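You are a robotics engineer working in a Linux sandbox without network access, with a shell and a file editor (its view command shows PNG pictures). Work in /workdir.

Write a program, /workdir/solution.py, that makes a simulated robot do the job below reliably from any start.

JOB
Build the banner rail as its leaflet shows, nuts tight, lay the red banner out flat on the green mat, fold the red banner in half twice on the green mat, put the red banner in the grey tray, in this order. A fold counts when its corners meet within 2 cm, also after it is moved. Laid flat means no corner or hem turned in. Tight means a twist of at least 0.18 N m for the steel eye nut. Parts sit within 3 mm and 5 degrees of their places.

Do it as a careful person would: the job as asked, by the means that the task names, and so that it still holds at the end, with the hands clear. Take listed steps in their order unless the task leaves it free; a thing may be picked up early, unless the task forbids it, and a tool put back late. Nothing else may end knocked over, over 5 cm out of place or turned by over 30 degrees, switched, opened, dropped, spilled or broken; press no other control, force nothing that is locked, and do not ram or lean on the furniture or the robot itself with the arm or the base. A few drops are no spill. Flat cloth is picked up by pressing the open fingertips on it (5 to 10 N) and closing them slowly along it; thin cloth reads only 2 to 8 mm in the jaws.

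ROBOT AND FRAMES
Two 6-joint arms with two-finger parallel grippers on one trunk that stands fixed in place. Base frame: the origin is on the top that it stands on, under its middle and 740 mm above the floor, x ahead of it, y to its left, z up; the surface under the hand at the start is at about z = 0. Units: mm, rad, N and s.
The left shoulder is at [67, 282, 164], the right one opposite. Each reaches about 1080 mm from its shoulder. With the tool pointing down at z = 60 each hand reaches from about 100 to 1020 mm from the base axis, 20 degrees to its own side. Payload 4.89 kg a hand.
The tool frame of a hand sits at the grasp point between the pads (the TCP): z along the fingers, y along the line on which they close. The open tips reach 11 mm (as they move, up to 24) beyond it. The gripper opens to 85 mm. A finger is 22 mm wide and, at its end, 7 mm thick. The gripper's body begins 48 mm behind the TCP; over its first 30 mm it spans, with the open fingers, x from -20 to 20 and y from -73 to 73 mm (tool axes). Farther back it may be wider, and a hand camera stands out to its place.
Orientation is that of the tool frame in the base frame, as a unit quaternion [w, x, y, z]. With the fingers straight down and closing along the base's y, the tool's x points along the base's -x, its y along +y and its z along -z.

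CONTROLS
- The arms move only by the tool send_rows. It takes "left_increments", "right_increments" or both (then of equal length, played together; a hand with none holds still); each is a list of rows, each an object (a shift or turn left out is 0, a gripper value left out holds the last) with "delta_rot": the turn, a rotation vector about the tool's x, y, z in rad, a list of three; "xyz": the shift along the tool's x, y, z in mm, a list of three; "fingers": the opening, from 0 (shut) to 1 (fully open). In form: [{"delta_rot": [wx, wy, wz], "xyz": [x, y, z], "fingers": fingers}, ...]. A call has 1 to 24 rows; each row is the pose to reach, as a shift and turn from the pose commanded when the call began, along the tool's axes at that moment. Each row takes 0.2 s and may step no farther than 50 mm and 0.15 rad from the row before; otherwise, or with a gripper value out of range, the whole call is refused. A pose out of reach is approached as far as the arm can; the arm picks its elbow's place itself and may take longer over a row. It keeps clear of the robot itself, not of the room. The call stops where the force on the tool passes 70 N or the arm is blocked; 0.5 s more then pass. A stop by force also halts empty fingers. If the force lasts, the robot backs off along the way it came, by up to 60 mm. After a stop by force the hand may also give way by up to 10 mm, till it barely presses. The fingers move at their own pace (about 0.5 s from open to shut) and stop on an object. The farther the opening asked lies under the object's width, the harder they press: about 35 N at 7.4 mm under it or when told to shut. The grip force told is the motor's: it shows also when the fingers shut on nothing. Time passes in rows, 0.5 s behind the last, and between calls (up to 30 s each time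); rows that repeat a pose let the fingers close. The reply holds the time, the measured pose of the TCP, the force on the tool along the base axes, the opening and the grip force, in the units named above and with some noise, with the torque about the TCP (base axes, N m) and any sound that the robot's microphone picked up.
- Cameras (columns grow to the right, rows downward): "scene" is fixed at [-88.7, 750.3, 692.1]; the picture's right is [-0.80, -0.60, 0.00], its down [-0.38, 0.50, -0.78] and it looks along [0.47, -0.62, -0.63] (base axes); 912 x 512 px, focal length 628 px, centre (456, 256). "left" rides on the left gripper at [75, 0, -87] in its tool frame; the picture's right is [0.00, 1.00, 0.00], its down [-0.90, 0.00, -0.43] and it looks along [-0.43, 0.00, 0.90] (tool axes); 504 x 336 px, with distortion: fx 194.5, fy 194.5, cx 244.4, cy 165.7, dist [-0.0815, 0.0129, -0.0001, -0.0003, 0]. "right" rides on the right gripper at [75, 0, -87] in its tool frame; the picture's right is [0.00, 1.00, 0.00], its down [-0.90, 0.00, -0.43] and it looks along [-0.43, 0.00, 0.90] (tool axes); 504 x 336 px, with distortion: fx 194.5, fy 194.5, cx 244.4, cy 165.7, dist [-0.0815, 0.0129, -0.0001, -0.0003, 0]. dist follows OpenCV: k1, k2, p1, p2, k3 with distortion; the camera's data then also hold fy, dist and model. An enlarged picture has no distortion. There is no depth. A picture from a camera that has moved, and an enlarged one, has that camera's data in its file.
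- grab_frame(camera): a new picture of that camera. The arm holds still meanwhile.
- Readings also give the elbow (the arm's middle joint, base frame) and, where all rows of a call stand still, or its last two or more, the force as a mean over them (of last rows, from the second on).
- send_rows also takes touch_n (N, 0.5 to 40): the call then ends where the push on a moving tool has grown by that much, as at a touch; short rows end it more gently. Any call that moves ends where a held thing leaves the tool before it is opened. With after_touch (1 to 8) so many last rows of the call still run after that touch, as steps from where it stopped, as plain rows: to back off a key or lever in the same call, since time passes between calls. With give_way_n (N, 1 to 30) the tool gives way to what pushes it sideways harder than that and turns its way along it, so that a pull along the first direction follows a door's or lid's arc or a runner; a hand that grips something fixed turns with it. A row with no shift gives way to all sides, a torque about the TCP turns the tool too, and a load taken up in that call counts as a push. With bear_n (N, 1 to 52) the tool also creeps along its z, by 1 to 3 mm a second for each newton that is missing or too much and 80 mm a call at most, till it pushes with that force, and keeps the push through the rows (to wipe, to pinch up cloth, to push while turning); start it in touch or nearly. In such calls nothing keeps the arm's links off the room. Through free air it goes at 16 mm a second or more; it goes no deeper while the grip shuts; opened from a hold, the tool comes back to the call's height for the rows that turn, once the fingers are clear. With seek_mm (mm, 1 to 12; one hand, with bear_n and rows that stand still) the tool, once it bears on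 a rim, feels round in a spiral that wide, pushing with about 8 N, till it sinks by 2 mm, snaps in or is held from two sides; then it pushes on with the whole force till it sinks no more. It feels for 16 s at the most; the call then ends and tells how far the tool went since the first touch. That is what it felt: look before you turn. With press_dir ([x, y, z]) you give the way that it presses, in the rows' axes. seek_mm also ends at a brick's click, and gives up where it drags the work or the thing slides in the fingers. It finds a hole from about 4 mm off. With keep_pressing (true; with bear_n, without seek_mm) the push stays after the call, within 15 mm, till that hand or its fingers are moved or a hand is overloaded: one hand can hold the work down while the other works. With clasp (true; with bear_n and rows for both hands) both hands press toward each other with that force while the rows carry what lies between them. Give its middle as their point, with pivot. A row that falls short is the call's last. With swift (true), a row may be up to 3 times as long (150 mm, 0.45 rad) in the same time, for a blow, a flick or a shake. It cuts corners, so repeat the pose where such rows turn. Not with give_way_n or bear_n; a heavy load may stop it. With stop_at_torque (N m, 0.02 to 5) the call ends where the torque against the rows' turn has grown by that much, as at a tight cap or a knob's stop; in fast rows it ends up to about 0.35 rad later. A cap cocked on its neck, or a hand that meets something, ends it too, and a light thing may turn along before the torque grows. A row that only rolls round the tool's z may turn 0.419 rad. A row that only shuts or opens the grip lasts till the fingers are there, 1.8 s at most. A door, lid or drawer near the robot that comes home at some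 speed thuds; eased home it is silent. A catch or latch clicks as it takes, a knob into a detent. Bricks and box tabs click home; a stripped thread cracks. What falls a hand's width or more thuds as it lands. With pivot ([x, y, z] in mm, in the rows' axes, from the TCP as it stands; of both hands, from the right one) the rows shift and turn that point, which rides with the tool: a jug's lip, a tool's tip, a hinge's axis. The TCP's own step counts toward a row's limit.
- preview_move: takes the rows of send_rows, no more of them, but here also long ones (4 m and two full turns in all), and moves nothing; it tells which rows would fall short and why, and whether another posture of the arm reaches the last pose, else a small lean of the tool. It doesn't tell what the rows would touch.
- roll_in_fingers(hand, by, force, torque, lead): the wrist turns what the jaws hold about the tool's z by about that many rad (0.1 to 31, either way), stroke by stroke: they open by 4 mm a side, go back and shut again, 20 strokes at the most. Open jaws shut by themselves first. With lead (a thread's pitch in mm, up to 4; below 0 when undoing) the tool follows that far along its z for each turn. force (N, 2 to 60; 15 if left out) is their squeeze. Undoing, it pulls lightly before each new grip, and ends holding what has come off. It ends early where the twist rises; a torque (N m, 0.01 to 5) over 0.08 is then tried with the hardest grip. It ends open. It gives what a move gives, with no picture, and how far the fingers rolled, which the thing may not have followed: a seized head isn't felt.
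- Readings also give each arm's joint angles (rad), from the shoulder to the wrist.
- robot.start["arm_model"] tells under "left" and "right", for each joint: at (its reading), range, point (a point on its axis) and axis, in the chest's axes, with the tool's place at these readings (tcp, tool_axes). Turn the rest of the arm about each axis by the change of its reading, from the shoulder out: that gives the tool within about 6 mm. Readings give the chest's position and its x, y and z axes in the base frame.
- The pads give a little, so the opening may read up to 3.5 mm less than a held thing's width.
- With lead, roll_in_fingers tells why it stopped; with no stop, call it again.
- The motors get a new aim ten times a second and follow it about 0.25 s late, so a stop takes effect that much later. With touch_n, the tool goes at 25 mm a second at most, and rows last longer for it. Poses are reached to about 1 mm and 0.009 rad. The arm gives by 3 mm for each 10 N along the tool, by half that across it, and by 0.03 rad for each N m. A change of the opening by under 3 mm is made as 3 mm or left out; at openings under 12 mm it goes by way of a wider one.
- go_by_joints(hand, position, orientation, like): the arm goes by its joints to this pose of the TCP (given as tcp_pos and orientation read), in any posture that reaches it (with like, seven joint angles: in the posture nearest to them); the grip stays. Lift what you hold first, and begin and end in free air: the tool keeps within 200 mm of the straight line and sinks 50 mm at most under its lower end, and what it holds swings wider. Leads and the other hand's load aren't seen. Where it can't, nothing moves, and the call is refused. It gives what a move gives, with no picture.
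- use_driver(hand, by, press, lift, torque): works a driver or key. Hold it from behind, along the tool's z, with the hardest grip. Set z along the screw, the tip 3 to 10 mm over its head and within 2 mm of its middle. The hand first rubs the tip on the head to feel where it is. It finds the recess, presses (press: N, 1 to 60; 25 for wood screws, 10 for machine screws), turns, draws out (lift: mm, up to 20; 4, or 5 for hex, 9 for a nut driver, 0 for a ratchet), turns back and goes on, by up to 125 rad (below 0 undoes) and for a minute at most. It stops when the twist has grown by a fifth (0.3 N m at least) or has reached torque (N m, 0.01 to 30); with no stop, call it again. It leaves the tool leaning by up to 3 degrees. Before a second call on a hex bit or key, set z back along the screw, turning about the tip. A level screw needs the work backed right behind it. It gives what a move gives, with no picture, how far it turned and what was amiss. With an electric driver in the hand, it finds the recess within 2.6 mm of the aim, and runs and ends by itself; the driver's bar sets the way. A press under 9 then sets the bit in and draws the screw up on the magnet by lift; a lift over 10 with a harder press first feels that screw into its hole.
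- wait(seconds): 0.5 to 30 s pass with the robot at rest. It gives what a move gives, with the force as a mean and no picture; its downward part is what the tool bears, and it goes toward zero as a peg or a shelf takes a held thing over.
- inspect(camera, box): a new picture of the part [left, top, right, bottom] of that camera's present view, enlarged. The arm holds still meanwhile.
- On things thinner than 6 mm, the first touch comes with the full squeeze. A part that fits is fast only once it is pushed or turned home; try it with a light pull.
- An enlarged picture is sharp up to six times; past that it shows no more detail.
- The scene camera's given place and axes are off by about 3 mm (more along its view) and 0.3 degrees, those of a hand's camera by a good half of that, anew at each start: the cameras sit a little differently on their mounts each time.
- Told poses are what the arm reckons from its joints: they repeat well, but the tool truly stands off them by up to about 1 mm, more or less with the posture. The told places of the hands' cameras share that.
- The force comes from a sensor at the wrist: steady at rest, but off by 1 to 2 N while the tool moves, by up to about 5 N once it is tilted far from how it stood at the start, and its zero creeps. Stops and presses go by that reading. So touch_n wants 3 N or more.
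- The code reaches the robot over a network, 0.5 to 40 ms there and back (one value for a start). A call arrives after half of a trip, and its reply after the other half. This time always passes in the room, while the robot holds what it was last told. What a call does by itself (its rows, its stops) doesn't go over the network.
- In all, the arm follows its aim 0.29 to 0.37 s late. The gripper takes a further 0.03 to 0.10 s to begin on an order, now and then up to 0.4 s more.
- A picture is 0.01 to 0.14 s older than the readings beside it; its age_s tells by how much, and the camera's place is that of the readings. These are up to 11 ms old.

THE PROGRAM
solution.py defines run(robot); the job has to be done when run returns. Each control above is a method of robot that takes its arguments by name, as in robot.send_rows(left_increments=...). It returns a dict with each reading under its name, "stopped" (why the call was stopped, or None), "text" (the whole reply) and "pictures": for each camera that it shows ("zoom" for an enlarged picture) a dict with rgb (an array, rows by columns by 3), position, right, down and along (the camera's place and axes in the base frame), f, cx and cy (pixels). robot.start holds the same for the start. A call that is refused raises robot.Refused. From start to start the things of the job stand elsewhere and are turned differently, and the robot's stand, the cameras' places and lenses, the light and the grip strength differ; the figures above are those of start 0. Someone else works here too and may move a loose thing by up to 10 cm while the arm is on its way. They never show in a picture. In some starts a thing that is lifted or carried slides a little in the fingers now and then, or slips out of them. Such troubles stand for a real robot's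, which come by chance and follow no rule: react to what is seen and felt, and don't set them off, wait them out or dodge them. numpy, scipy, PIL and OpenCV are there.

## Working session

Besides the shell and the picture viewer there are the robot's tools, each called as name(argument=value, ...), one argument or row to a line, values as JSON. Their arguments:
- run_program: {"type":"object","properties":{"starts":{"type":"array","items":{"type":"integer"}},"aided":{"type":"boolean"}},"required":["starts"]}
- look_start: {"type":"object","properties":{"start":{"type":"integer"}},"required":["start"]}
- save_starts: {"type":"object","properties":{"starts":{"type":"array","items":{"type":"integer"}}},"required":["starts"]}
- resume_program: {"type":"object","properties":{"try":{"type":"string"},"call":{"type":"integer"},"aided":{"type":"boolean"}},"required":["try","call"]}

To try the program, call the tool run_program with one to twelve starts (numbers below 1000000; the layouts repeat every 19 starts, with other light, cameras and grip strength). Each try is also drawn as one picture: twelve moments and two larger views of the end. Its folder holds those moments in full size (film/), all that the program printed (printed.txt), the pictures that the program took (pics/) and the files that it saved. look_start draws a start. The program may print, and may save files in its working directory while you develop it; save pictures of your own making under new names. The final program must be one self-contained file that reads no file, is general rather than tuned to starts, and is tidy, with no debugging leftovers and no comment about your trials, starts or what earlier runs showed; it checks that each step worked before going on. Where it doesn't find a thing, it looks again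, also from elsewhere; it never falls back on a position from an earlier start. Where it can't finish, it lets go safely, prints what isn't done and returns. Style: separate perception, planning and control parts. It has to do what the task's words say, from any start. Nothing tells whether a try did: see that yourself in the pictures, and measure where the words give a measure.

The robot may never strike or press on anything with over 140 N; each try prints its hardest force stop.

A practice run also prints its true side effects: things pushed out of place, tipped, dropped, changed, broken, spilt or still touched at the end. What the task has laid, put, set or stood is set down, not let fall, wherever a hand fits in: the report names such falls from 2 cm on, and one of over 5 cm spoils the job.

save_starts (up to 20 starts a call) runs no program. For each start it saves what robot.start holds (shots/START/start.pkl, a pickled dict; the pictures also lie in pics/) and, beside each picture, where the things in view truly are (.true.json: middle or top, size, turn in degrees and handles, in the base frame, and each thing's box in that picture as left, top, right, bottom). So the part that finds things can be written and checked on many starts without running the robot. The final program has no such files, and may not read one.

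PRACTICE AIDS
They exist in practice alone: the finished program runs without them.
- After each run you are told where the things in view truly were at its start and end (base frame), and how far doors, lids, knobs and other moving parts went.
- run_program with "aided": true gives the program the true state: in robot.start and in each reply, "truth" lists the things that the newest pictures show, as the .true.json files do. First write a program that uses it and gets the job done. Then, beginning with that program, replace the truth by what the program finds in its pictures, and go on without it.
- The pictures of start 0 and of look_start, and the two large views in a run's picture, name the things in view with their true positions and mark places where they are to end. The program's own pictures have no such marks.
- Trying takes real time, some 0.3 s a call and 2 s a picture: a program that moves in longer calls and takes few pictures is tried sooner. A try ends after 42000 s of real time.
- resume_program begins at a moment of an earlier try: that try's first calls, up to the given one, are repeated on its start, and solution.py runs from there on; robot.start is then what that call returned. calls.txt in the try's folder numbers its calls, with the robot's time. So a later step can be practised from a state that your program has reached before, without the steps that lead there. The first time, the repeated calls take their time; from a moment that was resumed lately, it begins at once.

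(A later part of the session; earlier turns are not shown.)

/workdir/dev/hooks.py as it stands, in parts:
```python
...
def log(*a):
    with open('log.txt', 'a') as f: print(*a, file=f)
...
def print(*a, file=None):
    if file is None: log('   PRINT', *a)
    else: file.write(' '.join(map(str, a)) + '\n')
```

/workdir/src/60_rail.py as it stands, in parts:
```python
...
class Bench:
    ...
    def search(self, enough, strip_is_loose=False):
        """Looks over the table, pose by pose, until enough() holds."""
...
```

run_program(
  starts=[406,411,413,2024,2025,2026,418,419,420,421,422,423],
  aided=true,
)

```text
start 406: the program ran to its end; ended at 559 s after 399 calls; force stops 0; side effects: none; picture: runs/100_start406/film.png
truly, at the start (base frame, mm): black clamp strip middle [291.0, 327.0, 5.0], turned -10.0 degrees; white nylon spacer middle [506.0, 321.0, 5.0], turned -42.0 degrees; white nylon spacer middle [386.0, 446.0, 5.0], turned -62.0 degrees; steel eye nut middle [317.0, 457.0, 8.0], turned -10.0 degrees; steel eye nut middle [453.0, 474.0, 8.0], turned 43.0 degrees; red banner middle [330.0, -58.0, 24.0], its own corners [[265.0, -158.0, 4.0], [351.0, -159.0, 4.0], [498.0, -65.0, 10.0], [323.0, 27.0, 30.0]], 23% lying open; green mat top [372.0, -100.0, 3.0], turned -90.0 degrees; grey tray top [389.0, -511.0, 4.0], turned -88.0 degrees; banner rail leaflet middle [644.0, 200.0, 133.0], turned -90.0 degrees
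truly, at the end (base frame, mm): black clamp strip middle [372.0, 235.0, 29.0], turned 0.0 degrees; white nylon spacer middle [257.0, 236.0, 38.0], turned -91.0 degrees; white nylon spacer middle [487.0, 235.0, 38.0], turned -108.0 degrees; steel eye nut middle [256.0, 236.0, 63.0], turned 2.0 degrees; steel eye nut middle [372.0, 120.0, 23.0], turned 180.0 degrees; red banner middle [330.0, -58.0, 24.0], its own corners [[265.0, -158.0, 4.0], [351.0, -159.0, 4.0], [498.0, -65.0, 10.0], [323.0, 27.0, 30.0]], 23% lying open; green mat top [372.0, -100.0, 3.0], turned -90.0 degrees; grey tray top [389.0, -511.0, 4.0], turned -88.0 degrees; banner rail middle [372.0, 235.0, 29.0], turned 0.0 degrees; banner rail leaflet middle [644.0, 200.0, 133.0], turned -90.0 degrees

start 411: the program ran to its end; ended at 383 s after 316 calls; force stops 0; side effects: none; picture: runs/100_start411/film.png
truly, at the start (base frame, mm): black clamp strip middle [364.0, 271.0, 5.0], turned -1.0 degrees; white nylon spacer middle [446.0, 372.0, 5.0], turned 63.0 degrees; white nylon spacer middle [176.0, 391.0, 5.0], turned -85.0 degrees; steel eye nut middle [375.0, 348.0, 8.0], turned 125.0 degrees; red banner middle [367.0, -94.0, 25.0], its own corners [[288.0, -198.0, 4.0], [391.0, -157.0, 4.0], [525.0, -120.0, 6.0], [369.0, -22.0, 29.0]], 23% lying open; green mat top [372.0, -150.0, 3.0], turned -90.0 degrees; grey tray top [401.0, -581.0, 4.0], turned -84.0 degrees; banner rail leaflet middle [644.0, 150.0, 133.0], turned -90.0 degrees; banner rail middle [372.0, 185.0, 29.0], turned 0.0 degrees
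truly, at the end (base frame, mm): black clamp strip middle [372.0, 185.0, 29.0], turned 0.0 degrees; white nylon spacer middle [257.0, 185.0, 38.0], turned 10.0 degrees; white nylon spacer middle [487.0, 185.0, 38.0], turned 112.0 degrees; steel eye nut middle [373.0, 71.0, 23.0], turned 180.0 degrees; steel eye nut middle [375.0, 348.0, 8.0], turned 125.0 degrees; red banner middle [367.0, -94.0, 25.0], its own corners [[288.0, -198.0, 4.0], [391.0, -157.0, 4.0], [525.0, -120.0, 6.0], [369.0, -22.0, 29.0]], 23% lying open; green mat top [372.0, -150.0, 3.0], turned -90.0 degrees; banner rail middle [372.0, 185.0, 29.0], turned 0.0 degrees; banner rail leaflet middle [644.0, 150.0, 133.0], turned -90.0 degrees

start 413: the program ran to its end; ended at 388 s after 258 calls; force stops 0; side effects: none; picture: runs/100_start413/film.png
truly, at the start (base frame, mm): black clamp strip middle [323.0, 244.0, 5.0], turned -1.0 degrees; white nylon spacer middle [51.0, 286.0, 5.0], turned 14.0 degrees; white nylon spacer middle [378.0, 402.0, 5.0], turned -44.0 degrees; steel eye nut middle [282.0, 403.0, 8.0], turned 101.0 degrees; steel eye nut middle [423.0, 355.0, 8.0], turned 171.0 degrees; red banner middle [326.0, -177.0, 23.0], its own corners [[211.0, -254.0, 4.0], [317.0, -257.0, 4.0], [479.0, -253.0, 4.0], [343.0, -102.0, 4.0]], 31% lying open; banner rail leaflet middle [594.0, 150.0, 133.0], turned -90.0 degrees; banner rail middle [322.0, 185.0, 29.0], turned 0.0 degrees
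truly, at the end (base frame, mm): black clamp strip middle [323.0, 185.0, 28.0], turned 0.0 degrees; white nylon spacer middle [207.0, 186.0, 38.0], turned -74.0 degrees; white nylon spacer middle [437.0, 184.0, 38.0], turned -116.0 degrees; steel eye nut middle [437.0, 184.0, 63.0], turned -3.0 degrees; steel eye nut middle [207.0, 186.0, 63.0], turned -1.0 degrees; red banner middle [326.0, -177.0, 23.0], its own corners [[211.0, -254.0, 4.0], [317.0, -257.0, 4.0], [479.0, -253.0, 4.0], [343.0, -102.0, 4.0]], 31% lying open; green mat top [322.0, -150.0, 3.0], turned -90.0 degrees; grey tray top [358.0, -594.0, 4.0], turned -96.0 degrees; banner rail middle [322.0, 185.0, 29.0], turned 0.0 degrees; banner rail leaflet middle [594.0, 150.0, 133.0], turned -90.0 degrees

start 2024: the program ran to its end; ended at 434 s after 365 calls; force stops 0; side effects: none; picture: runs/100_start2024/film.png
truly, at the start (base frame, mm): black clamp strip middle [373.0, 311.0, 5.0], turned -3.0 degrees; white nylon spacer middle [296.0, 388.0, 5.0], turned -124.0 degrees; white nylon spacer middle [523.0, 387.0, 5.0], turned 88.0 degrees; steel eye nut middle [79.0, 264.0, 8.0], turned -94.0 degrees; steel eye nut middle [383.0, 373.0, 8.0], turned -99.0 degrees; red banner middle [320.0, -47.0, 24.0], its own corners [[256.0, -169.0, 4.0], [353.0, -109.0, 8.0], [435.0, -65.0, 4.0], [280.0, 10.0, 51.0]], 22% lying open; green mat top [372.0, -100.0, 3.0], turned -90.0 degrees; grey tray top [331.0, -548.0, 4.0], turned -96.0 degrees; banner rail leaflet middle [646.0, 218.0, 133.0], turned -89.0 degrees; banner rail middle [372.0, 235.0, 29.0], turned 0.0 degrees
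truly, at the end (base frame, mm): black clamp strip middle [372.0, 236.0, 29.0], turned 0.0 degrees; white nylon spacer middle [257.0, 236.0, 38.0], turned -178.0 degrees; white nylon spacer middle [487.0, 236.0, 38.0], turned 47.0 degrees; steel eye nut middle [370.0, 120.0, 23.0], turned 180.0 degrees; steel eye nut middle [383.0, 373.0, 8.0], turned -99.0 degrees; red banner middle [320.0, -47.0, 24.0], its own corners [[256.0, -169.0, 4.0], [353.0, -109.0, 8.0], [435.0, -65.0, 4.0], [280.0, 10.0, 51.0]], 22% lying open; green mat top [372.0, -100.0, 3.0], turned -90.0 degrees; grey tray top [331.0, -548.0, 4.0], turned -96.0 degrees; banner rail middle [372.0, 235.0, 29.0], turned 0.0 degrees; banner rail leaflet middle [646.0, 218.0, 133.0], turned -89.0 degrees

start 2025: the program ran to its end; ended at 400 s after 320 calls; force stops 0; side effects: none; picture: runs/100_start2025/film.png
truly, at the start (base frame, mm): black clamp strip middle [342.0, 320.0, 5.0], turned 4.0 degrees; white nylon spacer middle [219.0, 421.0, 5.0], turned -105.0 degrees; white nylon spacer middle [376.0, 406.0, 5.0], turned -48.0 degrees; steel eye nut middle [328.0, 385.0, 8.0], turned 74.0 degrees; steel eye nut middle [450.0, 418.0, 8.0], turned -160.0 degrees; red banner middle [399.0, -164.0, 27.0], its own corners [[323.0, -252.0, 4.0], [410.0, -221.0, 4.0], [537.0, -193.0, 4.0], [370.0, -95.0, 33.0]], 21% lying open; green mat top [372.0, -100.0, 3.0], turned -90.0 degrees; banner rail leaflet middle [644.0, 200.0, 133.0], turned -90.0 degrees; banner rail middle [372.0, 235.0, 29.0], turned 0.0 degrees
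truly, at the end (base frame, mm): black clamp strip middle [370.0, 236.0, 29.0], turned 0.0 degrees; white nylon spacer middle [485.0, 236.0, 38.0], turned 68.0 degrees; white nylon spacer middle [256.0, 236.0, 38.0], turned -107.0 degrees; steel eye nut middle [372.0, 124.0, 23.0], turned -180.0 degrees; steel eye nut middle [450.0, 418.0, 8.0], turned -160.0 degrees; red banner middle [399.0, -164.0, 27.0], its own corners [[323.0, -252.0, 4.0], [410.0, -221.0, 4.0], [537.0, -193.0, 4.0], [370.0, -95.0, 33.0]], 21% lying open; green mat top [372.0, -100.0, 3.0], turned -90.0 degrees; banner rail middle [371.0, 236.0, 29.0], turned 0.0 degrees; banner rail leaflet middle [644.0, 200.0, 133.0], turned -90.0 degrees

start 2026: the program ran to its end; ended at 402 s after 344 calls; force stops 0; side effects: none; picture: runs/100_start2026/film.png
truly, at the start (base frame, mm): black clamp strip middle [364.0, 271.0, 5.0], turned -1.0 degrees; white nylon spacer middle [446.0, 372.0, 5.0], turned 63.0 degrees; white nylon spacer middle [176.0, 391.0, 5.0], turned -85.0 degrees; steel eye nut middle [37.0, 172.0, 8.0], turned -7.0 degrees; steel eye nut middle [375.0, 348.0, 8.0], turned 125.0 degrees; red banner middle [367.0, -94.0, 25.0], its own corners [[288.0, -198.0, 4.0], [391.0, -157.0, 4.0], [525.0, -120.0, 6.0], [369.0, -22.0, 29.0]], 23% lying open; green mat top [372.0, -150.0, 3.0], turned -90.0 degrees; grey tray top [401.0, -581.0, 4.0], turned -84.0 degrees; banner rail leaflet middle [644.0, 150.0, 133.0], turned -90.0 degrees; banner rail middle [372.0, 185.0, 29.0], turned 0.0 degrees
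truly, at the end (base frame, mm): black clamp strip middle [371.0, 185.0, 29.0], turned 0.0 degrees; white nylon spacer middle [256.0, 185.0, 38.0], turned 6.0 degrees; white nylon spacer middle [486.0, 186.0, 38.0], turned 108.0 degrees; steel eye nut middle [37.0, 172.0, 8.0], turned -7.0 degrees; steel eye nut middle [375.0, 70.0, 23.0], turned 180.0 degrees; red banner middle [367.0, -94.0, 25.0], its own corners [[288.0, -198.0, 4.0], [391.0, -157.0, 4.0], [525.0, -120.0, 6.0], [369.0, -22.0, 29.0]], 23% lying open; green mat top [372.0, -150.0, 3.0], turned -90.0 degrees; grey tray top [401.0, -581.0, 4.0], turned -84.0 degrees; banner rail middle [371.0, 185.0, 29.0], turned 0.0 degrees; banner rail leaflet middle [644.0, 150.0, 133.0], turned -90.0 degrees

start 418: the program ran to its end; ended at 415 s after 260 calls; force stops 0; side effects: none; picture: runs/100_start418/film.png
truly, at the start (base frame, mm): black clamp strip middle [348.0, 297.0, 5.0], turned 1.0 degrees; white nylon spacer middle [368.0, 423.0, 5.0], turned 15.0 degrees; steel eye nut middle [274.0, 437.0, 8.0], turned 161.0 degrees; steel eye nut middle [389.0, 364.0, 8.0], turned 29.0 degrees; red banner middle [347.0, -36.0, 23.0], its own corners [[218.0, -102.0, 4.0], [331.0, -54.0, 4.0], [498.0, -105.0, 4.0], [369.0, 24.0, 39.0]], 24% lying open; green mat top [372.0, -100.0, 3.0], turned -90.0 degrees; grey tray top [327.0, -535.0, 4.0], turned -103.0 degrees; banner rail leaflet middle [644.0, 200.0, 133.0], turned -90.0 degrees
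truly, at the end (base frame, mm): black clamp strip middle [373.0, 235.0, 28.0], turned 0.0 degrees; white nylon spacer middle [488.0, 234.0, 38.0], turned -41.0 degrees; steel eye nut middle [488.0, 235.0, 63.0], turned 1.0 degrees; steel eye nut middle [258.0, 236.0, 63.0], turned 4.0 degrees; red banner middle [347.0, -36.0, 23.0], its own corners [[218.0, -102.0, 4.0], [331.0, -54.0, 4.0], [498.0, -105.0, 4.0], [369.0, 24.0, 39.0]], 24% lying open; green mat top [372.0, -100.0, 3.0], turned -90.0 degrees; grey tray top [327.0, -535.0, 4.0], turned -103.0 degrees; banner rail middle [373.0, 235.0, 29.0], turned 0.0 degrees; banner rail leaflet middle [644.0, 200.0, 133.0], turned -90.0 degrees

start 419: the program ran to its end; ended at 371 s after 303 calls; force stops 0; side effects: none; picture: runs/100_start419/film.png
truly, at the start (base frame, mm): black clamp strip middle [274.0, 326.0, 5.0], turned 2.0 degrees; white nylon spacer middle [481.0, 351.0, 5.0], turned 51.0 degrees; white nylon spacer middle [385.0, 391.0, 5.0], turned -67.0 degrees; steel eye nut middle [201.0, 441.0, 8.0], turned -91.0 degrees; steel eye nut middle [267.0, 393.0, 8.0], turned -107.0 degrees; red banner middle [366.0, -69.0, 24.0], its own corners [[283.0, -182.0, 4.0], [388.0, -138.0, 4.0], [530.0, -93.0, 4.0], [363.0, -4.0, 37.0]], 23% lying open; green mat top [372.0, -100.0, 3.0], turned -90.0 degrees; grey tray top [387.0, -535.0, 4.0], turned -96.0 degrees; banner rail leaflet middle [648.0, 215.0, 133.0], turned -91.0 degrees; banner rail middle [372.0, 235.0, 29.0], turned 0.0 degrees
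truly, at the end (base frame, mm): black clamp strip middle [372.0, 234.0, 29.0], turned 0.0 degrees; white nylon spacer middle [487.0, 234.0, 38.0], turned 0.0 degrees; white nylon spacer middle [256.0, 235.0, 38.0], turned -120.0 degrees; steel eye nut middle [378.0, 119.0, 23.0], turned -180.0 degrees; red banner middle [366.0, -69.0, 24.0], its own corners [[283.0, -182.0, 4.0], [388.0, -138.0, 4.0], [530.0, -93.0, 4.0], [363.0, -4.0, 37.0]], 23% lying open; grey tray top [387.0, -535.0, 4.0], turned -96.0 degrees; banner rail middle [372.0, 235.0, 29.0], turned 0.0 degrees; banner rail leaflet middle [648.0, 215.0, 133.0], turned -91.0 degrees

start 420: the program ran to its end; ended at 475 s after 387 calls; force stops 0; side effects: none; picture: runs/100_start420/film.png
truly, at the start (base frame, mm): black clamp strip middle [368.0, 299.0, 5.0], turned -2.0 degrees; white nylon spacer middle [593.0, 460.0, 5.0], turned 127.0 degrees; white nylon spacer middle [242.0, 399.0, 5.0], turned -10.0 degrees; steel eye nut middle [485.0, 400.0, 8.0], turned 90.0 degrees; steel eye nut middle [328.0, 450.0, 8.0], turned 117.0 degrees; red banner middle [361.0, -112.0, 27.0], its own corners [[287.0, -202.0, 4.0], [369.0, -169.0, 4.0], [480.0, -174.0, 7.0], [373.0, -75.0, 52.0]], 21% lying open; green mat top [372.0, -100.0, 3.0], turned -90.0 degrees; grey tray top [452.0, -519.0, 4.0], turned -91.0 degrees; banner rail leaflet middle [644.0, 200.0, 133.0], turned -90.0 degrees; banner rail middle [372.0, 235.0, 29.0], turned 0.0 degrees
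truly, at the end (base frame, mm): black clamp strip middle [372.0, 235.0, 29.0], turned 0.0 degrees; white nylon spacer middle [486.0, 235.0, 38.0], turned -36.0 degrees; white nylon spacer middle [257.0, 235.0, 38.0], turned -179.0 degrees; steel eye nut middle [241.0, 135.0, 11.0], turned -82.0 degrees; steel eye nut middle [375.0, 120.0, 23.0], turned 180.0 degrees; red banner middle [361.0, -112.0, 27.0], its own corners [[287.0, -202.0, 4.0], [369.0, -169.0, 4.0], [480.0, -174.0, 7.0], [373.0, -75.0, 52.0]], 21% lying open; green mat top [372.0, -100.0, 3.0], turned -90.0 degrees; banner rail middle [372.0, 235.0, 29.0], turned 0.0 degrees; banner rail leaflet middle [644.0, 200.0, 133.0], turned -90.0 degrees

start 421: the program ran to its end; ended at 727 s after 553 calls; force stops 0; side effects: none; picture: runs/100_start421/film.png
truly, at the start (base frame, mm): black clamp strip middle [281.0, 273.0, 5.0], turned -8.0 degrees; white nylon spacer middle [319.0, 386.0, 5.0], turned -124.0 degrees; white nylon spacer middle [305.0, 342.0, 5.0], turned -88.0 degrees; steel eye nut middle [383.0, 407.0, 8.0], turned 104.0 degrees; steel eye nut middle [250.0, 381.0, 8.0], turned 20.0 degrees; red banner middle [312.0, -154.0, 25.0], its own corners [[256.0, -279.0, 4.0], [343.0, -218.0, 4.0], [473.0, -159.0, 4.0], [303.0, -81.0, 16.0]], 25% lying open; green mat top [322.0, -150.0, 3.0], turned -90.0 degrees; grey tray top [424.0, -590.0, 4.0], turned -95.0 degrees; banner rail leaflet middle [599.0, 197.0, 133.0], turned -90.0 degrees; banner rail middle [322.0, 185.0, 29.0], turned 0.0 degrees
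truly, at the end (base frame, mm): black clamp strip middle [323.0, 184.0, 29.0], turned 0.0 degrees; white nylon spacer middle [438.0, 185.0, 38.0], turned -169.0 degrees; white nylon spacer middle [208.0, 185.0, 38.0], turned -165.0 degrees; steel eye nut middle [324.0, 70.0, 23.0], turned -180.0 degrees; steel eye nut middle [208.0, 185.0, 63.0], turned -177.0 degrees; red banner middle [312.0, -154.0, 25.0], its own corners [[256.0, -279.0, 4.0], [343.0, -218.0, 4.0], [473.0, -159.0, 4.0], [303.0, -81.0, 16.0]], 25% lying open; green mat top [322.0, -150.0, 3.0], turned -90.0 degrees; grey tray top [424.0, -590.0, 4.0], turned -95.0 degrees; banner rail middle [323.0, 185.0, 29.0], turned 0.0 degrees; banner rail leaflet middle [599.0, 197.0, 133.0], turned -90.0 degrees

start 422: the program ran to its end; ended at 489 s after 332 calls; force stops 0; side effects: none; picture: runs/100_start422/film.png
truly, at the start (base frame, mm): black clamp strip middle [284.0, 264.0, 5.0], turned 1.0 degrees; white nylon spacer middle [188.0, 314.0, 5.0], turned 52.0 degrees; white nylon spacer middle [377.0, 425.0, 5.0], turned -130.0 degrees; steel eye nut middle [263.0, 392.0, 8.0], turned 166.0 degrees; steel eye nut middle [450.0, 377.0, 8.0], turned 155.0 degrees; red banner middle [323.0, -114.0, 22.0], its own corners [[215.0, -198.0, 4.0], [311.0, -188.0, 4.0], [486.0, -181.0, 4.0], [342.0, -17.0, 4.0]], 33% lying open; grey tray top [346.0, -604.0, 4.0], turned -77.0 degrees; banner rail leaflet middle [600.0, 178.0, 133.0], turned -91.0 degrees; banner rail middle [322.0, 185.0, 29.0], turned 0.0 degrees
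truly, at the end (base frame, mm): black clamp strip middle [322.0, 185.0, 28.0], turned 0.0 degrees; white nylon spacer middle [207.0, 185.0, 38.0], turned -49.0 degrees; white nylon spacer middle [437.0, 184.0, 38.0], turned -176.0 degrees; steel eye nut middle [436.0, 184.0, 63.0], turned -2.0 degrees; steel eye nut middle [206.0, 186.0, 63.0], turned -3.0 degrees; red banner middle [323.0, -114.0, 22.0], its own corners [[215.0, -198.0, 4.0], [311.0, -188.0, 4.0], [486.0, -181.0, 4.0], [342.0, -17.0, 4.0]], 33% lying open; green mat top [322.0, -150.0, 3.0], turned -90.0 degrees; grey tray top [346.0, -604.0, 4.0], turned -77.0 degrees; banner rail middle [321.0, 185.0, 29.0], turned 0.0 degrees; banner rail leaflet middle [600.0, 178.0, 133.0], turned -91.0 degrees

start 423: the program ran to its end; ended at 367 s after 300 calls; force stops 0; side effects: none; picture: runs/100_start423/film.png
truly, at the start (base frame, mm): black clamp strip middle [384.0, 306.0, 5.0], turned 0.0 degrees; white nylon spacer middle [284.0, 445.0, 5.0], turned 137.0 degrees; white nylon spacer middle [442.0, 401.0, 5.0], turned 87.0 degrees; steel eye nut middle [171.0, 362.0, 8.0], turned -104.0 degrees; steel eye nut middle [281.0, 382.0, 8.0], turned -63.0 degrees; red banner middle [353.0, -125.0, 26.0], its own corners [[233.0, -179.0, 4.0], [344.0, -186.0, 4.0], [462.0, -229.0, 18.0], [304.0, -120.0, 53.0]], 21% lying open; green mat top [372.0, -100.0, 3.0], turned -90.0 degrees; grey tray top [332.0, -533.0, 4.0], turned -93.0 degrees; banner rail leaflet middle [648.0, 210.0, 133.0], turned -90.0 degrees
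truly, at the end (base frame, mm): black clamp strip middle [373.0, 235.0, 29.0], turned 0.0 degrees; white nylon spacer middle [488.0, 234.0, 38.0], turned 70.0 degrees; white nylon spacer middle [257.0, 235.0, 38.0], turned 41.0 degrees; steel eye nut middle [171.0, 362.0, 8.0], turned -104.0 degrees; steel eye nut middle [368.0, 121.0, 23.0], turned 180.0 degrees; red banner middle [353.0, -125.0, 26.0], its own corners [[233.0, -179.0, 4.0], [344.0, -186.0, 4.0], [462.0, -229.0, 18.0], [304.0, -120.0, 53.0]], 21% lying open; grey tray top [332.0, -533.0, 4.0], turned -93.0 degrees; banner rail middle [372.0, 234.0, 29.0], turned 0.0 degrees; banner rail leaflet middle [648.0, 210.0, 133.0], turned -90.0 degrees
```

```bash
cd /workdir && cat > dev/rs.py <<'E'
import glob,re,sys
for R in sorted(glob.glob('/workdir/runs/%s_start*'%sys.argv[1])):
    L=open(R+'/log.txt').read().splitlines(); out=[]; prev=None; taps=0
    for l in L:
        if 'lower<tap_on' in l: taps+=1; continue
        if taps and re.match(r'\d+ [\d.]+ (screw_down|set_aside)',l): out.append('T%d'%(taps-1)); taps=0
        m=re.search(r'pic \d+_(\S+)',l)
        m=re.search(r'SIGHT (\w+) \w+ \(([-\d.]+),([-\d.]+)\)',l)
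        if m: out.append(m.group(1)[0]+m.group(2))
        if 'PRINT' in l: out.append('['+l.split('PRINT')[1].replace('trying again: ','').strip()[:50]+']')
        if '= RAIL' in l: out.append('RAIL')
        if 'Error' in l and 'dev time' not in l: out.append(l)
    print(R.split('start')[-1],*out)
E
python dev/rs.py 100
```

```text
2024 [a move was cut short: stopped in row 3 (right hand] f-0.5 f0.1 f-0.2 f0.1 s-0.2 s-2.0 [the standing nut has slid in the fingers] s-0.3 s-2.0 [the standing nut has slid in the fingers] s-0.0 s-1.7 [the standing nut has slid in the fingers] s-0.2 s-1.4 [the standing nut has slid in the fingers] s-0.2 s-2.1 [the standing nut has slid in the fingers] s-0.4 s-2.3 [the standing nut has slid in the fingers] s-0.1 [a move was cut short: stopped in row 11 (right han] [the fingers missed the lying nut] [the fingers missed the lying nut] s-0.5 s-2.4 [the standing nut has slid in the fingers] s-0.1 s-1.9 [the standing nut has slid in the fingers] s-0.4 s-2.1 [the standing nut has slid in the fingers] [not done: the rail, and laying out, folding and pu]
2025 f-1.1 f0.4 f-0.3 f0.7 [the flat spacer has slid in the fingers] f-0.5 f0.6 s-0.2 s-0.7 [the standing nut has slid in the fingers] s-0.6 s-1.0 [the standing nut has slid in the fingers] s0.0 s-4.0 [the standing nut has slid in the fingers] s0.3 s-3.6 [the standing nut has slid in the fingers] s-0.2 s-0.6 [the standing nut has slid in the fingers] s-0.2 s-1.0 [the standing nut has slid in the fingers] s-0.6 s-1.0 [the standing nut has slid in the fingers] s-0.1 s-2.7 [the standing nut has slid in the fingers] s-0.5 s-3.6 [the standing nut has slid in the fingers] s-0.1 s-0.8 [the standing nut has slid in the fingers] s-0.0 s-0.9 [the standing nut has slid in the fingers] s-0.6 s-1.4 [the standing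 nut has slid in the fingers] [not done: the rail, and laying out, folding and pu]
2026 f0.2 f0.1 f-0.3 [a move was cut short: stopped in row 4 (right hand] f0.1 f0.2 s0.1 s-1.9 [the standing nut has slid in the fingers] s-0.2 s-2.1 [the standing nut has slid in the fingers] s-0.1 s-1.9 [the standing nut has slid in the fingers] s-0.3 s-2.2 [the standing nut has slid in the fingers] s-0.2 s-2.6 [the standing nut has slid in the fingers] s-0.2 s-2.3 [the standing nut has slid in the fingers] s-0.6 [the standing nut slipped] s-0.3 s-2.2 [the standing nut has slid in the fingers] s-0.3 s-2.2 [the standing nut has slid in the fingers] s-0.1 s-2.1 [the standing nut has slid in the fingers] s-0.2 s-2.7 [the standing nut has slid in the fingers] s0.0 s-3.1 [the standing nut has slid in the fingers] [not done: the rail, and laying out, folding and pu]
406 f0.1 f0.6 f-0.2 f0.6 s-0.2 s-0.6 T1 s-0.0 s-1.1 [the standing nut has slid in the fingers] s-0.2 s-0.7 [the standing nut has slid in the fingers] s-0.6 s-1.2 [the standing nut has slid in the fingers] s-0.0 s-0.8 [the standing nut has slid in the fingers] s-0.4 s-1.3 [the standing nut has slid in the fingers] s0.0 s-0.9 [the standing nut has slid in the fingers] s-0.2 s-0.8 [the standing nut has slid in the fingers] s0.3 s-0.6 [the standing nut has slid in the fingers] s0.1 s-0.7 [the standing nut has slid in the fingers] s0.1 s-0.9 [the standing nut has slid in the fingers] s0.0 s-0.5 [the standing nut has slid in the fingers] s0.1 s-0.8 [the standing nut has slid in the fingers] [not done: the rail, and laying out, folding and pu]
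411 f-1.2 f-0.3 f-0.4 f0.1 s-0.0 s-2.8 [the standing nut has slid in the fingers] s-0.3 s-2.7 [the standing nut has slid in the fingers] s0.1 s-1.8 [the standing nut has slid in the fingers] [the standing nut is no longer where it was seen] s-0.9 s-3.0 [the standing nut has slid in the fingers] s-0.1 s-2.5 [the standing nut has slid in the fingers] s-0.2 s-2.9 [the standing nut has slid in the fingers] s-0.1 s-2.9 [the standing nut has slid in the fingers] s-0.4 s-3.1 [the standing nut has slid in the fingers] s-0.1 s-2.5 [the standing nut has slid in the fingers] s0.0 s-2.2 [the standing nut has slid in the fingers] s-0.2 s-2.5 [the standing nut has slid in the fingers] [not done: the rail, and laying out, folding and pu]
413 f-0.3 f-1.0 f0.1 f-1.3 s-0.2 s0.6 [the standing nut has slid in the fingers] [the fingers missed the standing nut] [the standing nut is no longer where it was seen] s0.1 s0.7 T1 s0.2 s0.9 T1 RAIL
418 f-0.0 f-0.9 f-0.0 f-0.1 [the standing nut slipped] s-0.0 s1.3 T1 s-0.2 s1.4 [the standing nut has slid in the fingers] s-0.1 s0.9 T1 RAIL
419 f-0.2 f-0.7 f0.2 f-0.7 s-0.1 s1.1 [the standing nut has slid in the fingers] [the standing nut is no longer where it was seen] s0.2 s0.9 [the standing nut has slid in the fingers] s0.0 s1.3 [the standing nut has slid in the fingers] s0.3 s0.7 [the standing nut has slid in the fingers] s0.3 s1.3 [the standing nut has slid in the fingers] s0.3 s0.9 [the standing nut has slid in the fingers] s0.1 s0.8 [the standing nut has slid in the fingers] s-0.1 s1.4 [the standing nut has slid in the fingers] s0.1 s1.1 [the standing nut has slid in the fingers] s0.4 s1.0 [the standing nut has slid in the fingers] s0.4 s1.0 [the standing nut has slid in the fingers] [not done: the rail, and laying out, folding and pu]
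420 f-0.0 f-2.6 [the flat spacer has slid in the fingers] f0.0 f-0.1 f-0.0 f0.5 s-0.1 s2.2 [the standing nut has slid in the fingers] s0.5 s2.1 [the standing nut has slid in the fingers] s-0.0 s1.6 [the standing nut has slid in the fingers] s0.2 [a move was cut short: stopped in row 13 (right han] s0.1 s2.7 [the standing nut has slid in the fingers] s-0.2 s2.0 [the standing nut has slid in the fingers] s0.3 [a move was cut short: stopped in row 1 (right hand] s-0.2 s1.6 [the standing nut has slid in the fingers] s0.3 s2.4 [the standing nut has slid in the fingers] s0.1 s2.1 [the standing nut has slid in the fingers] s0.4 s2.3 [the standing nut has slid in the fingers] s0.3 s2.0 [the standing nut has slid in the fingers] [not done: the rail, and laying out, folding and pu]
421 f0.2 f-1.2 f0.1 f-0.5 s0.1 s0.4 [the standing nut has slid in the fingers] s0.1 s0.9 [the standing nut has slid in the fingers] s-0.2 [a move was cut short: stopped in row 5 (right hand] s-0.1 [a move was cut short: stopped in row 5 (right hand] s0.1 s0.9 [the standing nut has slid in the fingers] s0.1 s3.5 [the standing nut has slid in the fingers] s-0.1 s0.6 [the standing nut has slid in the fingers] s0.2 s1.2 [the standing nut has slid in the fingers] s-0.1 s0.5 [the standing nut has slid in the fingers] s-0.1 s0.4 [the standing nut has slid in the fingers] s0.2 s0.6 T1 s0.1 s0.8 [the standing nut has slid in the fingers] s-0.2 s0.7 [the standing nut has slid in the fingers] s0.2 s0.6 [the standing nut has slid in the fingers] s-0.2 s0.4 [the standing nut has slid in the fingers] s-0.0 s0.8 [the standing nut has slid in the fingers] s-0.3 s0.7 [the standing nut has slid in the fingers] s0.1 s0.3 [the standing nut has slid in the fingers] s-0.0 s1.3 [the standing nut has slid in the fingers] s0.1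 s0.9 [the standing nut has slid in the fingers] s-0.0 s1.0 [the standing nut has slid in the fingers] s-0.2 s0.7 [the standing nut has slid in the fingers] s0.0 s0.9 [the standing nut has slid in the fingers] [not done: the rail, and laying out, folding and pu]
422 f0.1 f1.1 [the flat spacer has slid in the fingers] f0.0 f-0.4 f0.1 f-0.5 s0.5 s-0.9 [the standing nut has slid in the fingers] s-0.2 s-1.3 [the standing nut has slid in the fingers] s-0.3 s-1.6 [the standing nut has slid in the fingers] s0.2 s-1.1 [the standing nut has slid in the fingers] s0.1 s-1.1 [the standing nut has slid in the fingers] s0.3 s-1.1 [the standing nut has slid in the fingers] s-0.3 s-1.3 T2 s0.2 s-1.1 T2 RAIL
423 f-0.0 f0.9 f0.0 f1.4 s0.0 s-1.0 [the standing nut has slid in the fingers] s0.1 s-0.7 [the standing nut has slid in the fingers] [the fingers missed the standing nut] [the standing nut is no longer where it was seen] s-0.1 s-0.7 [the standing nut has slid in the fingers] s-0.0 s-1.0 [the standing nut has slid in the fingers] s0.3 s-0.8 [the standing nut has slid in the fingers] s0.1 s-1.1 [the standing nut has slid in the fingers] s0.2 s-0.3 [the standing nut has slid in the fingers] s-0.3 s-1.1 [the standing nut has slid in the fingers] s0.1 s-0.9 [the standing nut has slid in the fingers] s0.2 s-0.7 [the standing nut has slid in the fingers] [not done: the rail, and laying out, folding and pu]
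```

```bash
cd /workdir; ls; wc -l src/*.py; cat dev/build.sh; grep -n "expect_unmoved\|sight_held\|first_sight\|find_held\|nut_front\|foot_in_hand" src/*.py
```

```text
__pycache__
dev
log.txt
pics
runs
shots
solution.py
src
src_v2
start0
view
   126 src/10_geometry.py
   232 src/20_vision.py
   108 src/22_shapes.py
   180 src/24_find.py
   249 src/30_banner.py
   123 src/40_grasps.py
   436 src/45_pinches.py
   157 src/50_arms.py
   103 src/52_eyes.py
   526 src/60_rail.py
   588 src/70_cloth.py
    32 src/80_run.py
  2860 total
#!/bin/sh
cd /workdir; extra=""; for n in "$@"; do extra="$extra dev/$n.py"; done
cat src/*.py dev/hooks.py $extra > solution.py && python -c "import ast;ast.parse(open('solution.py').read())"
src/22_shapes.py:79:def nut_front(floor):
src/24_find.py:177:def find_held(view, kind, foot):
src/24_find.py:179:    outline = nut_front(foot[2]) if "nut" in kind else part_outline(kind, foot[2])
src/40_grasps.py:74:    def foot_in_hand(self):
src/60_rail.py:26:        self.held = self.first_sight = None
src/60_rail.py:152:                self.first_sight = self.sight_held()
src/60_rail.py:168:    def sight_held(self):
src/60_rail.py:173:        foot = self.arms.position("right") + axes @ grasp.foot_in_hand()
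src/60_rail.py:174:        return (find_held(self.eyes.spot("right", foot, 24), grasp.part.kind, foot) - foot[:2]) @ axes[:2, :2]
src/60_rail.py:176:    def expect_unmoved(self):
src/60_rail.py:179:        if norm(self.sight_held() - self.first_sight) > 1.5:
src/60_rail.py:381:        seated = at_height(xy, seat) - axes @ grasp.foot_in_hand()
src/60_rail.py:384:        self.bench.expect_unmoved()
src/70_cloth.py:82:            self.expect_unmoved(touches[-1], cloth, 1.5 * thickness)
src/70_cloth.py:88:    def expect_unmoved(self, touch, cloth, slack):
src/70_cloth.py:494:        self.fingers.expect_unmoved(wide, sheet.cloth, 14)
```

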